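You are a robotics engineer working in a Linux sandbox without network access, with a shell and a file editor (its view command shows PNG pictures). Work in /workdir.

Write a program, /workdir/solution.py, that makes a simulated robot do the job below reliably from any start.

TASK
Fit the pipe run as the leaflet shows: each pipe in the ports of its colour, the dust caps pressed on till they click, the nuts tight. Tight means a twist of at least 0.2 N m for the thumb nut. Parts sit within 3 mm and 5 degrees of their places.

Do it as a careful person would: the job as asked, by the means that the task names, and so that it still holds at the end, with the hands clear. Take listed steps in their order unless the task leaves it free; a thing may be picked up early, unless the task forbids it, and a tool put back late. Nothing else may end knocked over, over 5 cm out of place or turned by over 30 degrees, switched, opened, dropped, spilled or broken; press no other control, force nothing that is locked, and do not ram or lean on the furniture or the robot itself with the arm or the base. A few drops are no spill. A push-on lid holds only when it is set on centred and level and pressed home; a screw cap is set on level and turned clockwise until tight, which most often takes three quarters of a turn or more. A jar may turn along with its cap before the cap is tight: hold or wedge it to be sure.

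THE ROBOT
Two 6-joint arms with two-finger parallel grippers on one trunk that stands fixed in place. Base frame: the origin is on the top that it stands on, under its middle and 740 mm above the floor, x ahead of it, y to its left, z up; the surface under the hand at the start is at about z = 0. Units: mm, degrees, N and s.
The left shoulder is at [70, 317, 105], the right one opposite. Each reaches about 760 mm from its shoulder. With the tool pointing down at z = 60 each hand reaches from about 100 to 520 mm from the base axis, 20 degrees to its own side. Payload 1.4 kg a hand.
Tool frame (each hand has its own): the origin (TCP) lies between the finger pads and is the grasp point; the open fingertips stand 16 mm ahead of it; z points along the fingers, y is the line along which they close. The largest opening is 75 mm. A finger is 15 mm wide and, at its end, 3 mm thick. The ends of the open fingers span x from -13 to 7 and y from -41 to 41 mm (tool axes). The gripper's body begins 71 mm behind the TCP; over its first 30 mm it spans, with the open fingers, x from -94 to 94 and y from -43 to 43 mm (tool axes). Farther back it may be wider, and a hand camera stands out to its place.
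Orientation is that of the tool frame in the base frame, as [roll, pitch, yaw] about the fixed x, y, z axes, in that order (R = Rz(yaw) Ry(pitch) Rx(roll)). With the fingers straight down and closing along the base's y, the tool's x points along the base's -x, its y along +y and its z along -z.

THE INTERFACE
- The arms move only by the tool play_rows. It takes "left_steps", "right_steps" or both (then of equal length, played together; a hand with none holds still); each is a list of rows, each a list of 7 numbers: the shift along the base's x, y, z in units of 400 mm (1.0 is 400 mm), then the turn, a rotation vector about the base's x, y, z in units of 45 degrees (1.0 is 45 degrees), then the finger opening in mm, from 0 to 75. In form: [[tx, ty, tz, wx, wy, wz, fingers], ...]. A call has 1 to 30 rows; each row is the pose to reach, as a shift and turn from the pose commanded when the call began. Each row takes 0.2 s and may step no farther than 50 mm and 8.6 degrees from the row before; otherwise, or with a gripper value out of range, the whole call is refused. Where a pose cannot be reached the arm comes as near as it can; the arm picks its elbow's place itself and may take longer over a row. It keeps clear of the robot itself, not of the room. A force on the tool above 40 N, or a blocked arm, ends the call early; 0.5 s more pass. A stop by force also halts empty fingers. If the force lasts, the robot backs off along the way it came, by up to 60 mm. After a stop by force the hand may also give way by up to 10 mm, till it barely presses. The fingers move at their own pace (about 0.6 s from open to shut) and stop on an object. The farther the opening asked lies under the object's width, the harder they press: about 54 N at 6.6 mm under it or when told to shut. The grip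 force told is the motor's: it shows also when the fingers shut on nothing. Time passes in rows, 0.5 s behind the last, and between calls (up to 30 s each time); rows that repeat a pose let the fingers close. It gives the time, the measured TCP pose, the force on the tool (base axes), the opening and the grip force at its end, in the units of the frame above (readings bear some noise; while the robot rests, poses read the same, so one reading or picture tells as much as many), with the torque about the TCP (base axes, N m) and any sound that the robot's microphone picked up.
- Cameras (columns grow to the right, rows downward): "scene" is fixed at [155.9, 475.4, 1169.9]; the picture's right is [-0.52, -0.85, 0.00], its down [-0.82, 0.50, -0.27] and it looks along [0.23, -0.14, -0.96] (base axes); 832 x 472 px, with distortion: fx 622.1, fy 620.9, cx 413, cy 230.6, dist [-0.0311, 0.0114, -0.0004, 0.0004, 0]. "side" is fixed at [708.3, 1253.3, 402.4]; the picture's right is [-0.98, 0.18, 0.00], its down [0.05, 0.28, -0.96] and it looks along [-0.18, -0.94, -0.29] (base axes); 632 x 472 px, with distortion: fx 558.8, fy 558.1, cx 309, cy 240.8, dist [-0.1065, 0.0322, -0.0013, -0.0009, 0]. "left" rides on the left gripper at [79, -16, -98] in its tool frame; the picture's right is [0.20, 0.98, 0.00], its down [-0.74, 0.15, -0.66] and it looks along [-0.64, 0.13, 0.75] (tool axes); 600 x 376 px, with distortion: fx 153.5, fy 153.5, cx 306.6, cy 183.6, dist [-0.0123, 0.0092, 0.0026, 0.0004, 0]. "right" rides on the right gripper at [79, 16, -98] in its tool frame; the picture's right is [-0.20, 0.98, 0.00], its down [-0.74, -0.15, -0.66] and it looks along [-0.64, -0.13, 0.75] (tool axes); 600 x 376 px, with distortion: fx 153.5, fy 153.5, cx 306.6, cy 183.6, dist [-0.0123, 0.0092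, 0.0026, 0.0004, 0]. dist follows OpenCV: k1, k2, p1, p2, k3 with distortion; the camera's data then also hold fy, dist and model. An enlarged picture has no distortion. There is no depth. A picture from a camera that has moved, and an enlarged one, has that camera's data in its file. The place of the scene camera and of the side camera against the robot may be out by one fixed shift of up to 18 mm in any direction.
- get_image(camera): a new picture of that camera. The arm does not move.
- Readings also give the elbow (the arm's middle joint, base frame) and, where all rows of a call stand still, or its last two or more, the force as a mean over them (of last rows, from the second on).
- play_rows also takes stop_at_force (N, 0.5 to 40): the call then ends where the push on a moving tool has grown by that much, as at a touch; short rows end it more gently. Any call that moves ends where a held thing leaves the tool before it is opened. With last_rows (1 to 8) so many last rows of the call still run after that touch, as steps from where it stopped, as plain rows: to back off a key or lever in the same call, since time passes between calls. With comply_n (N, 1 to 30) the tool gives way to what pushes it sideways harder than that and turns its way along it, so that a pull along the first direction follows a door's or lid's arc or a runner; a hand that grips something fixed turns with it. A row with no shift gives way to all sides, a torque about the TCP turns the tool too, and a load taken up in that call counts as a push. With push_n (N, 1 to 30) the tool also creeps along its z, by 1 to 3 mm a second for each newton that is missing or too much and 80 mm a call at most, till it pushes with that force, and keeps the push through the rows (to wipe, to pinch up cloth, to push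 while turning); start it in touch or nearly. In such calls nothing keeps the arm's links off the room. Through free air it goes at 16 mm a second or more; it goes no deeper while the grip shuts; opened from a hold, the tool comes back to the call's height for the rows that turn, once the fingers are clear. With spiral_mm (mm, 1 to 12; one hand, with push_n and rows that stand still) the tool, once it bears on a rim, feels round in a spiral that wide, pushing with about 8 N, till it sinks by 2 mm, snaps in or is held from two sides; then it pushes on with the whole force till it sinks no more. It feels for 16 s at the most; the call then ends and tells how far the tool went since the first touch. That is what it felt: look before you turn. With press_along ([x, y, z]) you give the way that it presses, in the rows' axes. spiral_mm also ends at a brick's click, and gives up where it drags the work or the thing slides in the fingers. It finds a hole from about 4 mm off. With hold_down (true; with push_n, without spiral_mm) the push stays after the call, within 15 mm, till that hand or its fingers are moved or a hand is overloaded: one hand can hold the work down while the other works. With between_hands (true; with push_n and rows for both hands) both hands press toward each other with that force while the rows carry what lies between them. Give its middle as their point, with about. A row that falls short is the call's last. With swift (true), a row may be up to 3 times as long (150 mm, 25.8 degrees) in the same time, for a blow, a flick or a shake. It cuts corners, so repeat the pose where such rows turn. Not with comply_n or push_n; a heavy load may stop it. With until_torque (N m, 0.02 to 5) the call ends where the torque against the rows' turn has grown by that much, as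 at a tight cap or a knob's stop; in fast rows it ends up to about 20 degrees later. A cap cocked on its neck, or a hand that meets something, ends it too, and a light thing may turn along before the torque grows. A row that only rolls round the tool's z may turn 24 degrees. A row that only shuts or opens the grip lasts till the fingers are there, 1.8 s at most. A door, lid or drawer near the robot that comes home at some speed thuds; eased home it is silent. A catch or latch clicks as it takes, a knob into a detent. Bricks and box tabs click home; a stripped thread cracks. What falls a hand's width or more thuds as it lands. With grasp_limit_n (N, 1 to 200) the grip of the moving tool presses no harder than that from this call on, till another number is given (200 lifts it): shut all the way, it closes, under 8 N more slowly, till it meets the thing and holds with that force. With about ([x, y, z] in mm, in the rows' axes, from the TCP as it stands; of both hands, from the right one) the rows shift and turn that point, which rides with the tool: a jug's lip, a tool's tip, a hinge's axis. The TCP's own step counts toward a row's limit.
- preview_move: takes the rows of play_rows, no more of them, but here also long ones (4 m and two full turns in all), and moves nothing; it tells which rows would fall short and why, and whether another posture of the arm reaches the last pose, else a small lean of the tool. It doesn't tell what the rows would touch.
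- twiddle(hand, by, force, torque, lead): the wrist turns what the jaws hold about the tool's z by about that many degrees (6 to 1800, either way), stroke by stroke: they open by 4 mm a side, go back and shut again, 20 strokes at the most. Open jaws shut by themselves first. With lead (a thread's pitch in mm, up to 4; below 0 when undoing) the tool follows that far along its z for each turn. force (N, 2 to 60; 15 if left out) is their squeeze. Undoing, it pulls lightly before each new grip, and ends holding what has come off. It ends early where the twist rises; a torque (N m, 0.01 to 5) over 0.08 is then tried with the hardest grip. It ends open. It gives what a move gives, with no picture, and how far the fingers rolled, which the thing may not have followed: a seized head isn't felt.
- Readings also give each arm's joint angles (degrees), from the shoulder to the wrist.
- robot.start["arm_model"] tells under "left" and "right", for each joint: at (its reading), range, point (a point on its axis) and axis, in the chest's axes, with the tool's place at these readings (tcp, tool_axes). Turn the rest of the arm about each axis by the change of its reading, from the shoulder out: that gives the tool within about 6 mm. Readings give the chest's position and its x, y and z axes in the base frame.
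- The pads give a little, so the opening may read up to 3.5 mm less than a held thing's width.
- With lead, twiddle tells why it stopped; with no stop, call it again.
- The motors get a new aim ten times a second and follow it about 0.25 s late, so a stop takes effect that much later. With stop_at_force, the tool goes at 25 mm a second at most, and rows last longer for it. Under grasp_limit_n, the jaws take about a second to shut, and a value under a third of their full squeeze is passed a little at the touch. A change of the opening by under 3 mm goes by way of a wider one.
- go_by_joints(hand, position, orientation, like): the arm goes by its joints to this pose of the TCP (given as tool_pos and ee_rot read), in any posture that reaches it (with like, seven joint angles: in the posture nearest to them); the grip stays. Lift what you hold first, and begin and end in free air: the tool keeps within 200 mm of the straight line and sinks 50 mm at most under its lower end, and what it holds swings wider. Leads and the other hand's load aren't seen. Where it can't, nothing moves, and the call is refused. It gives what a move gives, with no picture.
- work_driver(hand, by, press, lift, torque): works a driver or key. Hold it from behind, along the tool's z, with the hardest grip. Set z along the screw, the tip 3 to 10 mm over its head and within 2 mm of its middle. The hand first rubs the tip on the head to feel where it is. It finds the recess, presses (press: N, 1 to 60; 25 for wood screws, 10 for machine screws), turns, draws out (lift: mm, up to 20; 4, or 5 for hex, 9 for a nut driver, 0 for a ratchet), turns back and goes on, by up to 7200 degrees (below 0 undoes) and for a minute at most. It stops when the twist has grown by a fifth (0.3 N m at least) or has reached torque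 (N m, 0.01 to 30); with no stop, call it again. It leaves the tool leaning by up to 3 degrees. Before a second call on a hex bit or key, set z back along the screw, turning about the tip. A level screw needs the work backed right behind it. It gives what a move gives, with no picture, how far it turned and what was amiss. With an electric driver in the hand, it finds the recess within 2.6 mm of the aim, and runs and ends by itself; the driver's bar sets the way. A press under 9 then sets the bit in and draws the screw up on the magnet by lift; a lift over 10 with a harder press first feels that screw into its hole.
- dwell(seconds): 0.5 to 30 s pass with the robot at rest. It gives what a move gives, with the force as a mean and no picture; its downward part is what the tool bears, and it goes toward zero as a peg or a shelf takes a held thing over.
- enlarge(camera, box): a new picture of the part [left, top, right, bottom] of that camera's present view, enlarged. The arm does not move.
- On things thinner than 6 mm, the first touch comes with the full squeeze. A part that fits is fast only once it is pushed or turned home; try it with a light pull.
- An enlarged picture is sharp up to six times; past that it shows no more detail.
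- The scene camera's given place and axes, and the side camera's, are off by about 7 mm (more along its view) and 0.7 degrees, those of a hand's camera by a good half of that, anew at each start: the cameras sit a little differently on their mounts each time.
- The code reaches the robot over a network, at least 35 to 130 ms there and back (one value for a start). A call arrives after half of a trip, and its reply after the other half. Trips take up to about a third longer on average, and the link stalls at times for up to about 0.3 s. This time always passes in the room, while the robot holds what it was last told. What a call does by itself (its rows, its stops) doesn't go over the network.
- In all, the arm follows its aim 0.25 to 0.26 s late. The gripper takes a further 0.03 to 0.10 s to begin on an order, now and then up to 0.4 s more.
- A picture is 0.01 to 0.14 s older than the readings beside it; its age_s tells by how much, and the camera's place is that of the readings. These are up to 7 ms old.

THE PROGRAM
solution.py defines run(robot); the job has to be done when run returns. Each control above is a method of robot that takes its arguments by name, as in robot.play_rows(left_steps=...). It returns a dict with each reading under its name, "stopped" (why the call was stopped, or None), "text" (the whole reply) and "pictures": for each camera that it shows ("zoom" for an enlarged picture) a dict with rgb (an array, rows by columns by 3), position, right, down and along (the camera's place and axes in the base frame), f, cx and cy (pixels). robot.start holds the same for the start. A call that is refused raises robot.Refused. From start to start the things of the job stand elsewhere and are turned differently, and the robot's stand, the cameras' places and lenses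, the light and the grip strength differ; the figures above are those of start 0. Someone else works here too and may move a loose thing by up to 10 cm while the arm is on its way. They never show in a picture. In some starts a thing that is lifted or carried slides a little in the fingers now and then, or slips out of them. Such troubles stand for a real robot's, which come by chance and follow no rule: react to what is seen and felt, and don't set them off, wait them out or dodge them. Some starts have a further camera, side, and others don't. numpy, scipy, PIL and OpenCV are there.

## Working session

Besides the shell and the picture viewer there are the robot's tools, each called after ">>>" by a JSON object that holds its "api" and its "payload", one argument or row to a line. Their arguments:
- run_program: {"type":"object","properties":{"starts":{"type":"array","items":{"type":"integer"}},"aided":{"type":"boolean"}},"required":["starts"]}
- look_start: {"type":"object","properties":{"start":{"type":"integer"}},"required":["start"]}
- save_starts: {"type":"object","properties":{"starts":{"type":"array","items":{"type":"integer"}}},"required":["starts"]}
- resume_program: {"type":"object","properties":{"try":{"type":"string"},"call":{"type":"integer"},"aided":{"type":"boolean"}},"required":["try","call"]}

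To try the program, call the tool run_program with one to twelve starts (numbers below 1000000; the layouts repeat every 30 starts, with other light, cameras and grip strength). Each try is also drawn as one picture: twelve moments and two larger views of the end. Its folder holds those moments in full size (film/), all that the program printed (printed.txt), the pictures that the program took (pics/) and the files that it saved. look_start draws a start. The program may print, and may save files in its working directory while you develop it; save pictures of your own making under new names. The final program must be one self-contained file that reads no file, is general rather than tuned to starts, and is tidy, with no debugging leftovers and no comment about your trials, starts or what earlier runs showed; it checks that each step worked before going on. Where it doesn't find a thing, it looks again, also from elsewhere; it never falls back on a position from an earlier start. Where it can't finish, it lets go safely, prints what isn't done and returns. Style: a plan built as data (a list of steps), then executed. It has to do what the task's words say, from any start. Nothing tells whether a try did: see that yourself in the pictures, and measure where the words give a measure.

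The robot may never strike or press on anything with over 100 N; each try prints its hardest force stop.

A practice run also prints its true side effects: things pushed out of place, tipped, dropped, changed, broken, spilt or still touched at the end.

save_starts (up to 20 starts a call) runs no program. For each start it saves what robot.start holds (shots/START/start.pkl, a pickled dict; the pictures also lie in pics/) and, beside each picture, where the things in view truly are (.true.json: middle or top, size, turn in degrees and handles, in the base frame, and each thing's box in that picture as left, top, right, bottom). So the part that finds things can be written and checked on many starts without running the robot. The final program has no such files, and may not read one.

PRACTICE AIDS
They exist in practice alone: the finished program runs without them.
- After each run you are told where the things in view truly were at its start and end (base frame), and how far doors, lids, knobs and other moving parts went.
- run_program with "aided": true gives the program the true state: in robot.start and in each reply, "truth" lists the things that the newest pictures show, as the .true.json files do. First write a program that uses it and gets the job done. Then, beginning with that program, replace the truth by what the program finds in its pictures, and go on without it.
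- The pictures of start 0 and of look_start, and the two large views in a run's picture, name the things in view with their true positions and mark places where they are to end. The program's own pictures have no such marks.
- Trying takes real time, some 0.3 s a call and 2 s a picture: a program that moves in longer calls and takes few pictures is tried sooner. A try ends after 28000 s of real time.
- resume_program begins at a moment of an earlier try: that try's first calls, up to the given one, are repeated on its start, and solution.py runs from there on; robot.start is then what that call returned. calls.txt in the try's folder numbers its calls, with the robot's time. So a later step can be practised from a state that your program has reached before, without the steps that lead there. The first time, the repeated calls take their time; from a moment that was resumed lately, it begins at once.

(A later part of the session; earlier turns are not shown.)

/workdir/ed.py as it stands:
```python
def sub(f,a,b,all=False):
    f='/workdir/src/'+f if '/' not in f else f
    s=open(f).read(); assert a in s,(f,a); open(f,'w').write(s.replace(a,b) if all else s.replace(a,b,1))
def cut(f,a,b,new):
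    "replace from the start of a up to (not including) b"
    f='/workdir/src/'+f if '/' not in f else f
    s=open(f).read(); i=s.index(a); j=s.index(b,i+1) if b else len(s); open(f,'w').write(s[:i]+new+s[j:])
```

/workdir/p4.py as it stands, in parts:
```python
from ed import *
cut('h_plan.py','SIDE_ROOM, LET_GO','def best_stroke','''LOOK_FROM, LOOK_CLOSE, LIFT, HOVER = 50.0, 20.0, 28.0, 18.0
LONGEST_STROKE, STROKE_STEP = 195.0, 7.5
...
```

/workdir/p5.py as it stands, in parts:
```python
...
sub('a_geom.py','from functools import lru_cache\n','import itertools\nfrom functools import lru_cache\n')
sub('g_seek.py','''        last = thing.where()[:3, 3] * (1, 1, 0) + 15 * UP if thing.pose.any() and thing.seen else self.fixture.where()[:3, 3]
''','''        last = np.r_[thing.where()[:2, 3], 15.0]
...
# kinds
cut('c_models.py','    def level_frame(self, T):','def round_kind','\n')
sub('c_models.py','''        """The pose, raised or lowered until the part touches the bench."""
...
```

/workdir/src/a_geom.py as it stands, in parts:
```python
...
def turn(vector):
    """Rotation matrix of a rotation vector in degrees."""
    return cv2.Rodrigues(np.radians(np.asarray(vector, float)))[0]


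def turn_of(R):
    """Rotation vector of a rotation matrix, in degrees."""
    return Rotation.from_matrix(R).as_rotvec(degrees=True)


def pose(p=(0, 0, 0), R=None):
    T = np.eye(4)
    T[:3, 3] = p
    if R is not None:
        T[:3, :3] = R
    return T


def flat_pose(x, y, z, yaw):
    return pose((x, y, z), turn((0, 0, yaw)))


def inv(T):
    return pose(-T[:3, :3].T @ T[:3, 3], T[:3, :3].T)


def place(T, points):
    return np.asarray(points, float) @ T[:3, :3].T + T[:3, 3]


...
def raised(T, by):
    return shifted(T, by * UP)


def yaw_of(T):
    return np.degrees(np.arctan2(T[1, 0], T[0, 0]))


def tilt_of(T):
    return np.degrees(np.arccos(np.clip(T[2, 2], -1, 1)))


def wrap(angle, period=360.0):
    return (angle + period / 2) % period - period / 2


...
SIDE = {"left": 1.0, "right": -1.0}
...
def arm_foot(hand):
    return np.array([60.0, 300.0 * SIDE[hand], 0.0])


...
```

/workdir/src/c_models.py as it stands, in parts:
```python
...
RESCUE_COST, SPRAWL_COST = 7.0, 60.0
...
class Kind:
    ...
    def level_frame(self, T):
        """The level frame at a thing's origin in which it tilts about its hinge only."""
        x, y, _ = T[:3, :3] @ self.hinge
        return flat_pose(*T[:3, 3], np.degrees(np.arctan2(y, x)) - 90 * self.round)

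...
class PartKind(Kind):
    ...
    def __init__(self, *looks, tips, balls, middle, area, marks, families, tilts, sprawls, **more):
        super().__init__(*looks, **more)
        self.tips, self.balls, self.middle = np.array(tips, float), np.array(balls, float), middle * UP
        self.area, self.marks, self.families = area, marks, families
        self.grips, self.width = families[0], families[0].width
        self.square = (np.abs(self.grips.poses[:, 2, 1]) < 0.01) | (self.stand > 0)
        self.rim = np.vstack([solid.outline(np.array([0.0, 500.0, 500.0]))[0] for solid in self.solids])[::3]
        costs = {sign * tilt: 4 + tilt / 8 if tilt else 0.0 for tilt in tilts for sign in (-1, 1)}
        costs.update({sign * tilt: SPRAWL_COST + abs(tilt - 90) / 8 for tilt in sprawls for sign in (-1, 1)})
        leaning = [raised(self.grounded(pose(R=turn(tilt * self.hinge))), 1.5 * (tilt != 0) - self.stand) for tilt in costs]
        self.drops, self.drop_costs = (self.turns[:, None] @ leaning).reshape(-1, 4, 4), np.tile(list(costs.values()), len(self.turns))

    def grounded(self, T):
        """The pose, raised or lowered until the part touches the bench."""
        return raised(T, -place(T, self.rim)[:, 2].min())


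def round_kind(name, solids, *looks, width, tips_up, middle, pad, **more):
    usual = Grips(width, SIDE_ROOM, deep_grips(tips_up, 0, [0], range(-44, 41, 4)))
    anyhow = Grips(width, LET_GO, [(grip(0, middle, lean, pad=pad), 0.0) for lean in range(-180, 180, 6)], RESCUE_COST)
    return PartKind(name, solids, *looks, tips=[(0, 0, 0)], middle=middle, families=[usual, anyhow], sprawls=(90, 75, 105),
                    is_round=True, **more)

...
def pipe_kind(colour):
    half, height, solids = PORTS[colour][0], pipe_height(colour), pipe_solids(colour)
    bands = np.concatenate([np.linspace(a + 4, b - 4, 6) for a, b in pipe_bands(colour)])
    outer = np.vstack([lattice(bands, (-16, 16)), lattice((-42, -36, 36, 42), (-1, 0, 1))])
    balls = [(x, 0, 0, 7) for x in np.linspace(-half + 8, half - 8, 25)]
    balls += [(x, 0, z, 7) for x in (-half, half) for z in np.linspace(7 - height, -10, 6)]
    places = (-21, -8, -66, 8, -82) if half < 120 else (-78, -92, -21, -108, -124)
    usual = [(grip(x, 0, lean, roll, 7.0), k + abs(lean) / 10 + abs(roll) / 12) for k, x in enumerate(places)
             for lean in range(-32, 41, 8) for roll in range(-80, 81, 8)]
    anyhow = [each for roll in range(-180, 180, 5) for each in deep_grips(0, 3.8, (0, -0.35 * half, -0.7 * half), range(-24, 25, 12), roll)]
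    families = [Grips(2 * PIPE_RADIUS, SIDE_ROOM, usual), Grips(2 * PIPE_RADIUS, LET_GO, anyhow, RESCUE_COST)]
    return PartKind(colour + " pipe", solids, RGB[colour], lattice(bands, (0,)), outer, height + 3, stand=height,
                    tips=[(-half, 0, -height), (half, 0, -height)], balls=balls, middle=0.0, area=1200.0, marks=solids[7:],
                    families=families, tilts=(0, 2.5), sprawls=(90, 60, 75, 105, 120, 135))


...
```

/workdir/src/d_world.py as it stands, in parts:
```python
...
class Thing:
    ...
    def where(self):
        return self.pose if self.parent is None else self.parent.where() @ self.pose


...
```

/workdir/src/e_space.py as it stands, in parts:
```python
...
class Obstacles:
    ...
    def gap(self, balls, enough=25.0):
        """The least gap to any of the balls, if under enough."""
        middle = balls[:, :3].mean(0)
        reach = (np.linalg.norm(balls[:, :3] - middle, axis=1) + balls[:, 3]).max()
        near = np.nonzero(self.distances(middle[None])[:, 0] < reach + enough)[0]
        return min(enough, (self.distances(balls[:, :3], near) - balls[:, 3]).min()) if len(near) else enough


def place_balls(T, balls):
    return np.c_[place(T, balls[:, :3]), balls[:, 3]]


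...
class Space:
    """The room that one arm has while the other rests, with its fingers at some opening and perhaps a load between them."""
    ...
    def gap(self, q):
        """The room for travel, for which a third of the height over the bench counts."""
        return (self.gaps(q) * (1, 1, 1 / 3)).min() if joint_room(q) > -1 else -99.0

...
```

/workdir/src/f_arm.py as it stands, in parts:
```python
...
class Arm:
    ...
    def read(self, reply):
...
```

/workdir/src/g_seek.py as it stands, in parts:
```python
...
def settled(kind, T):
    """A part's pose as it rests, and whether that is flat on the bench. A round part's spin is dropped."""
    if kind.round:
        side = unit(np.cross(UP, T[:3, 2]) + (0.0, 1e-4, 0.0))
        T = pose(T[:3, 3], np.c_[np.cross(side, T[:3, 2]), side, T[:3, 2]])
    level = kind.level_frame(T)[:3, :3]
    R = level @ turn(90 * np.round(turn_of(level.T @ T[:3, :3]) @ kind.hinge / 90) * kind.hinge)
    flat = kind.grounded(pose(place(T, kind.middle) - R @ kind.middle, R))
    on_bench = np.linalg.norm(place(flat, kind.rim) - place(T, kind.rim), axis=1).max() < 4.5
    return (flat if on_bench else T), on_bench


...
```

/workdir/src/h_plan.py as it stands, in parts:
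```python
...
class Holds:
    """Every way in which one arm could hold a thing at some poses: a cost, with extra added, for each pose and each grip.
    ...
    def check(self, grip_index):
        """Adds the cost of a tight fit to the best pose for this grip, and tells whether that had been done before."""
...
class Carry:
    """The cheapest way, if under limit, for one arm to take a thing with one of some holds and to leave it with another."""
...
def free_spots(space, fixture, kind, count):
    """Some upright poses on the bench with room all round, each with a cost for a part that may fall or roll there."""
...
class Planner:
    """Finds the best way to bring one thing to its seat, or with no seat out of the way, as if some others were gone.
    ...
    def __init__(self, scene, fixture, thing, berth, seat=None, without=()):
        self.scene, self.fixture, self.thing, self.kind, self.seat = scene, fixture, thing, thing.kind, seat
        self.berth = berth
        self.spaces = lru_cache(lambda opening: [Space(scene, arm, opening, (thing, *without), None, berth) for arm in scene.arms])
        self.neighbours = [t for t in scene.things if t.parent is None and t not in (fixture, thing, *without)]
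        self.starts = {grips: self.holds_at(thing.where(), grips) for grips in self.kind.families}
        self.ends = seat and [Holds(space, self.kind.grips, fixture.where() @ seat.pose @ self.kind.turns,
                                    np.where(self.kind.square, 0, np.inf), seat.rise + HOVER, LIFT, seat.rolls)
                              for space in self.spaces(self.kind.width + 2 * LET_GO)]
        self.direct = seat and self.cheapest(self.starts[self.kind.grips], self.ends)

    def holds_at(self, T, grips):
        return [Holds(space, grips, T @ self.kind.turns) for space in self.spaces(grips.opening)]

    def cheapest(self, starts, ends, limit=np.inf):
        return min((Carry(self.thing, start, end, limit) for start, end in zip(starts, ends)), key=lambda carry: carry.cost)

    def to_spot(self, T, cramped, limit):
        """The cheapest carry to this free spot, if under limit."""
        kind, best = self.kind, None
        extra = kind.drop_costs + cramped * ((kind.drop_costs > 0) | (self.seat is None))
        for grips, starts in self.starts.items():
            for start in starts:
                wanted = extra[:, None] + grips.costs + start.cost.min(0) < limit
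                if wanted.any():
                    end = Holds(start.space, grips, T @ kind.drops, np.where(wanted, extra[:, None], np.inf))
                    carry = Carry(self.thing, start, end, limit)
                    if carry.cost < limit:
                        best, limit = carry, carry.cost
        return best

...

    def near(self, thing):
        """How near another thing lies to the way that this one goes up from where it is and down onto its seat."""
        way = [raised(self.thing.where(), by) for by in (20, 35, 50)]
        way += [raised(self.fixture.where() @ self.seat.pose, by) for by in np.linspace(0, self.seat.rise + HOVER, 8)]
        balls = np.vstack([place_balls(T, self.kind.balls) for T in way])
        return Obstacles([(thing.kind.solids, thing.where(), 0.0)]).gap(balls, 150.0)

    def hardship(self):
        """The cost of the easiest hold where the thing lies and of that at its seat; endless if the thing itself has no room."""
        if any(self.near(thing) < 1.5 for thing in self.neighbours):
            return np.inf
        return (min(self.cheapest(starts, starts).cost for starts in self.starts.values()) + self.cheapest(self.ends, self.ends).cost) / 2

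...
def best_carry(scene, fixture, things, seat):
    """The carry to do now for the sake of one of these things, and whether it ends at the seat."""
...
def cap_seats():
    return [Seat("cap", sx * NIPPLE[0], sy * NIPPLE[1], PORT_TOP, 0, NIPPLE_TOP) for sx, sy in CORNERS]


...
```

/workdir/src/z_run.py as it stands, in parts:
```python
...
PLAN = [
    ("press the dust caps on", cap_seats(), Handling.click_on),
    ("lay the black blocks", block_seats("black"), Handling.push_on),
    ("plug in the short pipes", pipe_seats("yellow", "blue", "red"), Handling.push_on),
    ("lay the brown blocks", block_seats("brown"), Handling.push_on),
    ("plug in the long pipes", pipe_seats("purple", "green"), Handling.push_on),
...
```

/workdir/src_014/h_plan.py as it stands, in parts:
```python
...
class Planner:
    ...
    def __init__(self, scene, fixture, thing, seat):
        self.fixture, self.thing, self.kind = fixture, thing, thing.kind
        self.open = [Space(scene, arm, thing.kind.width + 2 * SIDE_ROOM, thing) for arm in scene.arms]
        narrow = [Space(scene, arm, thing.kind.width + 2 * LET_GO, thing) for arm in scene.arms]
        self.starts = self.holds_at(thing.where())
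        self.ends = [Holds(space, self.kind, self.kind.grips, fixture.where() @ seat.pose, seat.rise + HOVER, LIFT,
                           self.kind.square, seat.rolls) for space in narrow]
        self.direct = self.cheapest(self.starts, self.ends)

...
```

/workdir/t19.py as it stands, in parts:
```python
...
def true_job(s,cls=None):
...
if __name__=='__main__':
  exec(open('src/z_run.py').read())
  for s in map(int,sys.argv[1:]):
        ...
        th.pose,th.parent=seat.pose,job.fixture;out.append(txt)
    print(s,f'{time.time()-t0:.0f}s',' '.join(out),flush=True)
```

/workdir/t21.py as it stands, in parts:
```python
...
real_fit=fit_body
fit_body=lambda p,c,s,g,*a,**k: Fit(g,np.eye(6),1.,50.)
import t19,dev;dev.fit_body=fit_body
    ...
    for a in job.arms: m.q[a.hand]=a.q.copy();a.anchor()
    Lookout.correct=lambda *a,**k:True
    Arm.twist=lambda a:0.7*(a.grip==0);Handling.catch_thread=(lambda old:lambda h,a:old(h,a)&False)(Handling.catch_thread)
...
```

```bash
cd /workdir && sed -i 's/fit_body=lambda p,c,s,g,\*a,\*\*k/fit_body=lambda v,s,g,*a,**k/' t21.py && sed -i 's/    Lookout.correct=lambda \*a,\*\*k:True/    Lookout.correct=lambda *a,**k:True;Seeker.seek=lambda *a:None/' t21.py && sed -i 's/            if r\[h+._grip_width.\]<m.cur.width: .*/            w=job.handling.width if job.handling else 0\n            if r[h+"_grip_width"]<w: r[h+"_grip_width"]=w-1;r[h+"_grasp_force"]=50/' t21.py && (python3 t21.py 13 > /tmp/a.txt & python3 t21.py 15; wait; cat /tmp/a.txt)
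```

```text
15 1661.2000000001747 770 57.52482748031616 []
13 1559.200000000163 694 40.53824234008789 []
```

```bash
cd /workdir && cat > t43.py <<'E'
# offline: righting chains from random fallen poses
from t19 import *
exec(open('src/z_run.py').read())
def rest_of(k,T):
    L=k.level_frame(T);return k.grounded(L@pose(R=turn(k.hinge*90*np.round(turn_of((inv(L)@T)[:3,:3])@k.hinge/90))))
for s in map(int,sys.argv[1:]):
    job=true_job(s);rng=np.random.default_rng(s);done=set()
    for seat in [seat for _,seats,_ in PLAN for seat in seats]:
        L=[p for p in job.parts if p.kind is seat.kind and p.parent is None]
        if not L: continue
        th=L[0];k=th.kind
        if k.name not in done and k.name[:3] not in('blu','pur'):
          done.add(k.name);out=[]
          for tilt in ((90,90) if k.stand else (90,180)):
            sp=Space(job.scene,job.arms[0],40,(th,))
            while True:
                p=place(job.fixture.where(),(rng.uniform(-450,550),rng.uniform(-200,130),0))
                T=k.grounded(flat_pose(*p,rng.uniform(0,360))@pose(R=turn(k.hinge*tilt)))
                if sp.obstacles.gap(place_balls(T,k.balls))>0 and min(np.linalg.norm(p-arm_foot(h)) for h in SIDE)<480: break
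            th.pose=T;txt=f'{tilt}:';t0=time.time()
            try:
              for i in range(6):
                c,final=best_carry(job.scene,job.fixture,[th],seat);t=c.thing
                txt+=f'[{t.kind.name[:3]}]'*(t is not th)+f"{c.arm.hand[0]}{t.kind.families.index(c.grips)}({c.cost:.0f})"+('' if final else f'~{tilt_of(c.goal):.0f}>')
                if final: break
                t.pose=rest_of(t.kind,c.goal)
              else: txt+='LOOP'
            except Trouble: txt+='FAIL'
            out.append(txt+f' {time.time()-t0:.0f}s'+(f' at {T[:2,3].round()} y{yaw_of(k.level_frame(T)):.0f}' if 'FAIL' in txt or 'LOOP' in txt else ''))
          print(s,k.name,' | '.join(out),flush=True)
        th.pose,th.parent=seat.pose,job.fixture
E
(timeout 550 python3 t43.py 2 12 > /tmp/a.txt & timeout 550 python3 t43.py 6 19; wait; cat /tmp/a.txt)
```

```text
6 dust cap 90:l1(70)~90>l1(68)~90>l1(68)~90>l1(68)~90>l1(68)~90>l1(68)~90>LOOP 70s at [432. 205.] y-132 | 180:l1(70)~105>l1(15)~24>l0(3) 18s
6 black block 90:r2(28)~34>l0(4) 5s | 180:FAIL 22s at [ 256. -308.] y-166
6 yellow pipe 90:l1(22)~0>l0(4) 7s | 90:r1(18)~0>r0(6) 6s
6 red pipe 90:r1(18)~0>r0(5) 4s | 90:r1(26)~0>r0(7) 4s
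6 brown block 90:l2(21)~34>l0(3) 1s | 180:r1(76)~118>r2(21)~34>r0(11) 8s
6 green pipe 90:r1(14)~0>r0(4) 6s | 90:r1(15)~0>r0(4) 6s
6 cream block 90:l2(22)~34>l0(4) 3s | 180:FAIL 23s at [ 338. -204.] y13
6 thumb nut 90:r1(71)~90>r1(15)~8>l0(4) 21s | 180:r1(76)~105>l1(68)~90>l1(67)~90>l1(67)~90>l1(67)~90>l1(67)~90>LOOP 92s at [ 359. -356.] y18
19 dust cap 90:l1(18)~24>l0(3) 8s | 180:r1(72)~105>l1(24)~24>l0(3) 27s
19 black block 90:r2(20)~34>r0(10) 3s | 180:FAIL 30s at [ 228. -425.] y-127
19 yellow pipe 90:r1(16)~0>r0(5) 7s | 90:r1(17)~0>r0(5) 7s
19 red pipe 90:r1(16)~0>r0(4) 7s | 90:l1(26)~0>r0(5) 20s
19 brown block 90:r2(20)~34>r0(8) 3s | 180:l1(76)~118>l2(20)~34>l0(4) 9s
19 green pipe 90:r1(14)~0>r0(3) 4s | 90:r1(14)~0>r0(3) 4s
19 cream block 90:r2(19)~34>r0(9) 2s | 180:FAIL 42s at [ 206. -200.] y132
2 dust cap 90:l1(68)~90>l1(67)~90>l1(67)~90>l1(67)~90>l1(67)~90>l1(67)~90>LOOP 95s at [125.  41.] y99 | 180:r1(73)~105>r1(18)~24>r0(5) 28s
2 black block 90:r2(21)~34>r0(4) 2s | 180:FAIL 25s at [119. 128.] y-107
2 yellow pipe 90:r1(18)~0>r0(4) 10s | 90:r1(20)~0>r0(4) 8s
2 red pipe 90:[cre]r0(12)~0>r1(19)~0>r0(4) 13s | 90:r1(20)~0>r0(3) 7s
2 brown block 90:r2(22)~34>r0(3) 1s | 180:r1(77)~118>r2(22)~34>r0(3) 6s
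2 green pipe 90:r1(14)~0>r0(4) 5s | 90:r1(13)~0>r0(4) 5s
2 cream block 90:r2(21)~34>r0(4) 2s | 180:FAIL 25s at [125. -71.] y-88
2 thumb nut 90:r1(68)~90>r1(68)~90>r1(68)~90>r1(68)~90>r1(68)~90>r1(68)~90>LOOP 87s at [ 222. -608.] y-55 | 180:r1(75)~105>r1(68)~90>r1(68)~90>r1(68)~90>r1(68)~90>r1(68)~90>LOOP 91s at [ 180. -210.] y-38
12 dust cap 90:l1(72)~90>l1(16)~24>l0(3) 22s | 180:l1(72)~105>l1(24)~24>l0(3) 37s
12 black block 90:r2(30)~34>l0(3) 7s | 180:FAIL 22s at [151. 428.] y-85
12 yellow pipe 90:r1(27)~2>r0(7) 8s | 90:r1(27)~2>r0(7) 8s
12 red pipe 90:r1(25)~0>r0(8) 7s | 90:r1(27)~2>r0(7) 8s
12 brown block 90:r2(28)~34>l0(9) 6s | 180:r1(87)~118>l2(22)~34>l0(3) 9s
```

```bash
cd /workdir && cat > p6.py <<'E'
from ed import *
cut('c_models.py','        leaning = [raised(self.grounded','    def grounded','''        drops, rests = [], []
        for tilt in costs:
            off = tilt - 90 * np.sign(tilt) * (abs(tilt) in sprawls)
            drops.append(raised(self.grounded(pose(R=turn(tilt * self.hinge))), min(3.5, abs(off) / 8) - self.stand))
            rests.append(raised(self.grounded(pose(R=turn((tilt - off) * self.hinge))), -self.stand))
        self.drops, self.rests = ((self.turns[:, None] @ poses).reshape(-1, 4, 4) for poses in (drops, rests))
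        self.drop_costs = np.tile(list(costs.values()), len(self.turns))

''')
cut('h_plan.py','    def to_spot(self','    def near(self','''    def to_spot(self, T, extra, limit):
        """The cheapest carry to this free spot, if under limit, with an extra cost for each way to let go there."""
        best = None
        for grips, starts in self.starts.items():
            for start in starts:
                wanted = extra[:, None] + grips.costs + start.cost.min(0) < limit
                if wanted.any():
                    end = Holds(start.space, grips, T @ self.kind.drops, np.where(wanted, extra[:, None], np.inf))
                    carry = Carry(self.thing, start, end, limit)
                    if carry.cost < limit:
                        best, limit = carry, carry.cost
        return best

    def righting_costs(self, T, upright):
        """For each way to let the thing go at this spot, about what it costs to stand it up from the side that it falls on."""
        costs = np.inf
        for grips in self.kind.families[1:]:
            for space in self.spaces(grips.opening):
                standing = Holds(space, grips, T @ self.kind.drops, upright[:, None]).cost.min(0)
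                costs = np.minimum(costs, Holds(space, grips, T @ self.kind.rests, standing).cost.min(1))
        return costs

    def relay(self):
        """The first carry of a way over a free spot, or None where that is no better than going straight."""
        kind, first, limit = self.kind, None, self.direct.cost - 7 if self.seat else np.inf
        if limit < 4 or np.isinf([self.cheapest(starts, starts).cost for starts in self.starts.values()]).all():
            return None
        upright = np.where(kind.drop_costs < SPRAWL_COST, kind.drop_costs, np.inf)
        for count, sprawled in ((60, False), (240, False), (40, True)):
            for T, cramped in free_spots(self.spaces(kind.grips.opening)[0], self.fixture, kind, count):
                extra = np.where(np.isinf(upright), kind.drop_costs + self.righting_costs(T, upright), np.inf) if sprawled else upright
                there = self.to_spot(T, extra + cramped * ((extra > 0) | (self.seat is None)), limit - 2)
                if there:
                    between = self.holds_at(T, kind.grips)
                    total = there.cost + self.cheapest(between, self.ends or between, limit - there.cost).cost
                    if total < limit:
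                        first, limit = there, total
            if np.isfinite(limit):
                break
        return first

''')
E
python3 p6.py; (timeout 550 python3 t43.py 2 12 > /tmp/a.txt & timeout 550 python3 t43.py 6 19; wait; cat /tmp/a.txt) | grep -v pipe
```

```text
6 dust cap 90:l1(76)~90>l1(74)~90>l1(74)~90>l1(74)~90>l1(74)~90>l1(74)~90>LOOP 71s at [432. 205.] y-132 | 180:l1(77)~105>l1(24)~24>l0(3) 17s
6 black block 90:r2(26)~34>l0(4) 3s | 180:r1(95)~118>l2(20)~34>l0(3) 2s
6 brown block 90:l2(19)~28>l0(4) 1s | 180:r1(83)~118>r2(19)~28>r0(11) 3s
6 cream block 90:l2(21)~28>l0(4) 2s | 180:r1(92)~118>l2(21)~28>l0(5) 4s
6 thumb nut 90:r1(73)~90>r1(15)~8>l0(4) 18s | 180:r1(77)~105>r1(15)~8>l0(4) 22s
19 dust cap 90:l1(18)~24>l0(3) 9s | 180:r1(83)~105>l1(76)~90>l1(15)~24>l0(3) 33s
19 black block 90:r2(18)~28>r0(10) 2s | 180:r1(87)~118>r2(19)~28>r0(10) 3s
19 brown block 90:r2(19)~28>r0(8) 1s | 180:l1(82)~118>l2(19)~28>l0(4) 2s
19 cream block 90:r2(18)~28>r0(9) 1s | 180:l1(92)~118>l2(19)~28>l0(5) 5s
19 thumb nut 90:r1(72)~90>l1(69)~90>l1(69)~90>l1(69)~90>l1(69)~90>l1(69)~90>LOOP 51s at [ 335. -377.] y4 | 180:r1(79)~105>l1(17)~8>l0(4) 12s
2 dust cap 90:l1(74)~90>l1(74)~90>l1(74)~90>l1(74)~90>l1(74)~90>l1(74)~90>LOOP 71s at [125.  41.] y99 | 180:r1(83)~105>r1(15)~12>r0(5) 18s
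2 black block 90:r2(19)~28>r0(4) 1s | 180:r1(89)~118>r2(20)~28>r0(3) 2s
2 brown block 90:r2(20)~28>r0(3) 1s | 180:r1(86)~118>r2(20)~28>r0(3) 2s
2 cream block 90:r2(20)~28>r0(4) 1s | 180:r1(89)~118>r2(18)~28>r0(5) 5s
2 thumb nut 90:r1(70)~90>r1(13)~8>r0(4) 18s | 180:r1(78)~105>r1(13)~8>r0(4) 21s
12 dust cap 90:l1(79)~90>l1(14)~12>l0(3) 19s | 180:l1(80)~105>l1(16)~24>l0(3) 19s
12 black block 90:r2(28)~34>l0(3) 4s | 180:l1(89)~118>l2(18)~28>l0(3) 2s
12 brown block 90:r2(27)~34>l0(9) 3s | 180:r1(95)~118>l2(21)~28>l0(4) 2s
12 cream block 90:l2(18)~28>l0(5) 1s | 180:l1(92)~118>l2(18)~28>l0(5) 4s
12 thumb nut 90:r1(15)~8>l0(4) 12s | 180:r1(77)~105>l1(14)~8>l0(4) 21s
```

```bash
cd /workdir && cat > t44.py <<'E'
from t19 import *
exec(open('src/z_run.py').read())
job=true_job(2);seat=cap_seats()[0];th=[p for p in job.parts if p.kind is seat.kind][0];k=th.kind
g=k.families[1];leans=np.arange(-180,180,6)
sp=Space(job.scene,job.arms[0],g.opening,(th,))
def low(T):
    t=T@g.poses;return (t[:,2,:3]@sp.corners[:,:3].T+t[:,2,3:]-sp.corners[:,3]).min(1)
for i in range(11): print(round(tilt_of(k.drops[i])),k.drop_costs[i],leans[low(k.drops[i])>-1])
th.pose=k.grounded(flat_pose(125,41,0,99)@pose(R=turn(k.hinge*90)))
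for i in range(2):
    P=Planner(job.scene,job.fixture,th,11,seat)
    for h in P.starts[g]: print(h.space.arm.hand,leans[np.isfinite(h.cost.min(0))])
    c=P.relay();print(c.cost,c.goal[:3,3],yaw_of(k.level_frame(c.goal)),tilt_of(c.goal))
    for h in P.starts[g]:
        for j in range(60):
            while np.isfinite(h.cost[:,j].min()) and not h.check(j): pass
        print(' checked',h.space.arm.hand,leans[np.isfinite(h.cost.min(0))])
    th.pose=c.goal
E
python3 t44.py
```

```text
0 0.0 [-42 -36 -30 -24 -18 -12  -6   0   6  12  18  24  30  36]
12 5.5 [-36 -30 -24 -18 -12  -6   0   6  12  18  24  30  36  42  48  54]
12 5.5 [-60 -54 -48 -42 -36 -30 -24 -18 -12  -6   0   6  12  18  24  30]
24 7.0 [-24 -18 -12  -6   0   6  12  18  24  30  36  42  48  54  60  66]
24 7.0 [-72 -66 -60 -54 -48 -42 -36 -30 -24 -18 -12  -6   0   6  12  18]
90 60.0 [ 48  54  60  66  72  78  84  90  96 102 108 114 120 126]
90 60.0 [-132 -126 -120 -114 -108 -102  -96  -90  -84  -78  -72  -66  -60  -54]
75 61.875 [ 30  36  42  48  54  60  66  72  78  84  90  96 102 108 114]
75 61.875 [-120 -114 -108 -102  -96  -90  -84  -78  -72  -66  -60  -54  -48  -42  -36]
105 61.875 [ 60  66  72  78  84  90  96 102 108 114 120 126 132 138 144]
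105 61.875 [-150 -144 -138 -132 -126 -120 -114 -108 -102  -96  -90  -84  -78  -72  -66]
left [ 48  54  60  66  72  78  84  90  96 102 108]
right [-132 -126 -120 -114 -108 -102  -96  -90  -84  -78]
73.90573783282315 [266.5  299.     8.82] 0.883608952914102 90.0
 checked left [ 72  78  84  90  96 102 108]
 checked right [-132 -126 -120 -114 -108 -102  -96  -90  -84]
left [ 48  54  60  66  72  78  84  90  96 102 108 114]
right []
73.71178199599719 [266.5  299.     8.82] 0.883608952914102 90.0
 checked left [ 84  90  96 102 108 114]
 checked right []
```

```bash
cd /workdir && cat > p7.py <<'E'
from ed import *
cut('c_models.py','        costs = {sign * tilt: 4','    def grounded','''        drops = [(T, sign * tilt, 4 + tilt / 8 if tilt else 0.0) for T in self.turns for tilt in tilts for sign in (1, -1)[:1 + (tilt > 0)]]
        drops += [(flat_pose(0, 0, 0, yaw), sign * tilt, SPRAWL_COST + abs(tilt - 90) / 8)
                  for yaw in (0, 180) for tilt in sprawls for sign in (1, -1)]
        self.drops = np.array([raised(self.grounded(T @ pose(R=turn(tilt * self.hinge))), min(3.5, abs(wrap(tilt, 90)) / 8) - self.stand)
                               for T, tilt, _ in drops])
        self.drop_costs = np.array([cost for _, _, cost in drops])

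''')
sub('c_models.py','''        return raised(T, -place(T, self.rim)[:, 2].min())
''','''        return raised(T, -place(T, self.rim)[:, 2].min())

    def tipped(self, T):
        """The pose flat on the bench that lies nearest to this one."""
        level = self.level_frame(T)[:3, :3]
        R = level @ turn(90 * np.round(turn_of(level.T @ T[:3, :3]) @ self.hinge / 90) * self.hinge)
        return self.grounded(pose(place(T, self.middle) - R @ self.middle, R))
''')
sub('c_models.py','sprawls=(90, 60, 75, 105, 120, 135))','sprawls=(90, 60, 75, 105, 120, 133))')
cut('g_seek.py','    level = kind.level_frame(T)[:3, :3]','    on_bench = ','    flat = kind.tipped(T)\n')
cut('h_plan.py','    def to_spot(self','    def near(self','''    def to_spot(self, all_starts, T, extra, limit):
        """The cheapest carry from these holds to a free spot, if under limit, with an extra cost for each way to let go there."""
        best = None
        for start in all_starts:
            wanted = extra[:, None] + start.grips.costs + start.cost.min(0) < limit
            if wanted.any():
                end = Holds(start.space, start.grips, T @ self.kind.drops, np.where(wanted, extra[:, None], np.inf))
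                carry = Carry(self.thing, start, end, limit)
                if carry.cost < limit:
                    best, limit = carry, carry.cost
        return best

    def onward(self, T, carry, limit):
        """What it costs to go on from this spot after a carry to it: to the seat, or first to stand the thing up."""
        if tilt_of(carry.goal) > 45:
            carry = self.to_spot(self.holds_at(self.kind.tipped(carry.goal), self.kind.families[1:]), T, self.upright, limit)
            return carry.cost if carry else np.inf
        between = self.holds_at(T, [self.kind.grips])
        return self.cheapest(between, self.ends or between, limit).cost

    def relay(self):
        """The first carry of a way over a free spot, or None where that is no better than going straight."""
        first, limit = None, self.direct.cost - 7 if self.seat else np.inf
        if limit < 4 or np.isinf(self.cheapest(self.starts, self.starts).cost):
            return None
        for count, extra in ((60, self.upright), (180, self.upright), (120, self.kind.drop_costs)):
            for T, cramped in free_spots(self.starts[0].space, self.fixture, self.kind, count):
                there = self.to_spot(self.starts, T, extra + cramped * ((extra > 0) | (self.seat is None)), limit - 2)
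                total = there.cost + self.onward(T, there, limit - there.cost) if there else np.inf
                if total < limit:
                    first, limit = there, total
            if np.isfinite(limit):
                break
        return first

''')
sub('h_plan.py','''        self.starts = {grips: self.holds_at(thing.where(), grips) for grips in self.kind.families}
''','''        self.upright = np.where(self.kind.drop_costs < SPRAWL_COST, self.kind.drop_costs, np.inf)
        self.starts = self.holds_at(thing.where(), self.kind.families)
''')
sub('h_plan.py','self.cheapest(self.starts[self.kind.grips], self.ends)','self.cheapest(self.starts, self.ends)')
sub('h_plan.py','''    def holds_at(self, T, grips):
        return [Holds(space, grips, T @ self.kind.turns) for space in self.spaces(grips.opening)]
''','''    def holds_at(self, T, families):
        """The holds of each arm, first those of the first family."""
        return [Holds(space, grips, T @ self.kind.turns) for grips in families for space in self.spaces(grips.opening)]
''')
sub('h_plan.py','(min(self.cheapest(starts, starts).cost for starts in self.starts.values()) + self','(self.cheapest(self.starts, self.starts).cost + self')
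sub('/workdir/t43.py','t.pose=rest_of(t.kind,c.goal)','t.pose=t.kind.tipped(c.goal)')
E
python3 p7.py; (timeout 550 python3 t43.py 2 12 > /tmp/a.txt & timeout 550 python3 t43.py 6 19; wait; cat /tmp/a.txt) | grep -E "cap|nut|FAIL|LOOP|red"
```

```text
6 dust cap 90:l1(70)~90>l1(15)~24>l0(3) 10s | 180:l1(70)~105>l1(15)~24>l0(3) 9s
6 red pipe 90:r1(18)~0>r0(5) 1s | 90:r1(26)~0>r0(7) 1s
6 thumb nut 90:r1(71)~90>r1(15)~8>l0(4) 13s | 180:r1(74)~105>r1(16)~15>l0(4) 12s
19 dust cap 90:l1(18)~24>l0(3) 6s | 180:r1(71)~105>r1(18)~12>l0(3) 11s
19 red pipe 90:r1(16)~0>r0(4) 1s | 90:l1(26)~0>r0(4) 2s
19 thumb nut 90:r1(68)~90>r1(13)~8>r0(8) 12s | 180:r1(74)~105>r1(13)~8>r0(8) 15s
2 dust cap 90:l1(68)~90>l1(15)~24>l0(6) 13s | 180:r1(79)~105>l1(14)~12>l0(6) 8s
2 red pipe 90:[cre]r0(12)~0>r1(19)~0>r0(4) 7s | 90:r1(20)~0>r0(3) 2s
2 thumb nut 90:r1(69)~90>r1(13)~8>r0(4) 9s | 180:r1(76)~105>r1(13)~8>r0(4) 10s
12 dust cap 90:l1(73)~90>l1(14)~12>l0(3) 10s | 180:r1(75)~105>r1(14)~12>l0(6) 12s
12 red pipe 90:r1(25)~0>r0(8) 1s | 90:r1(28)~2>r0(7) 1s
12 thumb nut 90:r1(15)~8>l0(4) 6s | 180:r1(74)~105>r1(17)~15>l0(4) 11s
```

```bash
cd /workdir && ls && wc -l src/*.py
```

```text
build.py
cal.pkl
cal2_0.pkl
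cal2_11.pkl
cal2_13.pkl
cal2_18.pkl
cal2_2.pkl
cams.pkl
dev.py
e2.py
e3.py
e4.py
e5.py
e6.py
e7.py
e8.py
ed.py
finger.pkl
geo0.py
mock.py
mont.py
mv.py
p1.py
p2.py
p3.py
p4.py
p5.py
p6.py
p7.py
pics
runs
shots
solution.py
src
src_013
src_014
start0
t1.py
t10.py
t11.py
t12.py
t13.py
t14.py
t15.py
t16.py
t17.py
t18.py
t19.py
t2.py
t20.py
t21.py
t22.py
t23.py
t24.py
t25.py
t26.py
t27.py
t28.py
t29.py
t3.py
t30.py
t31.py
t32.py
t33.py
t34.py
t35.py
t36.py
t37.py
t38.py
t39.py
t4.py
t40.py
t41.py
t42.py
t43.py
t44.py
t5.py
t6.py
t7.py
t8.py
t9.py
truth.py
v
view.py
   164 src/a_geom.py
   409 src/b_vision.py
   306 src/c_models.py
   123 src/d_world.py
   132 src/e_space.py
   218 src/f_arm.py
   244 src/g_see.py
   174 src/g_seek.py
   240 src/h_plan.py
   506 src/i_skills.py
    98 src/y_dbg.py
    36 src/z_run.py
  2650 total
```

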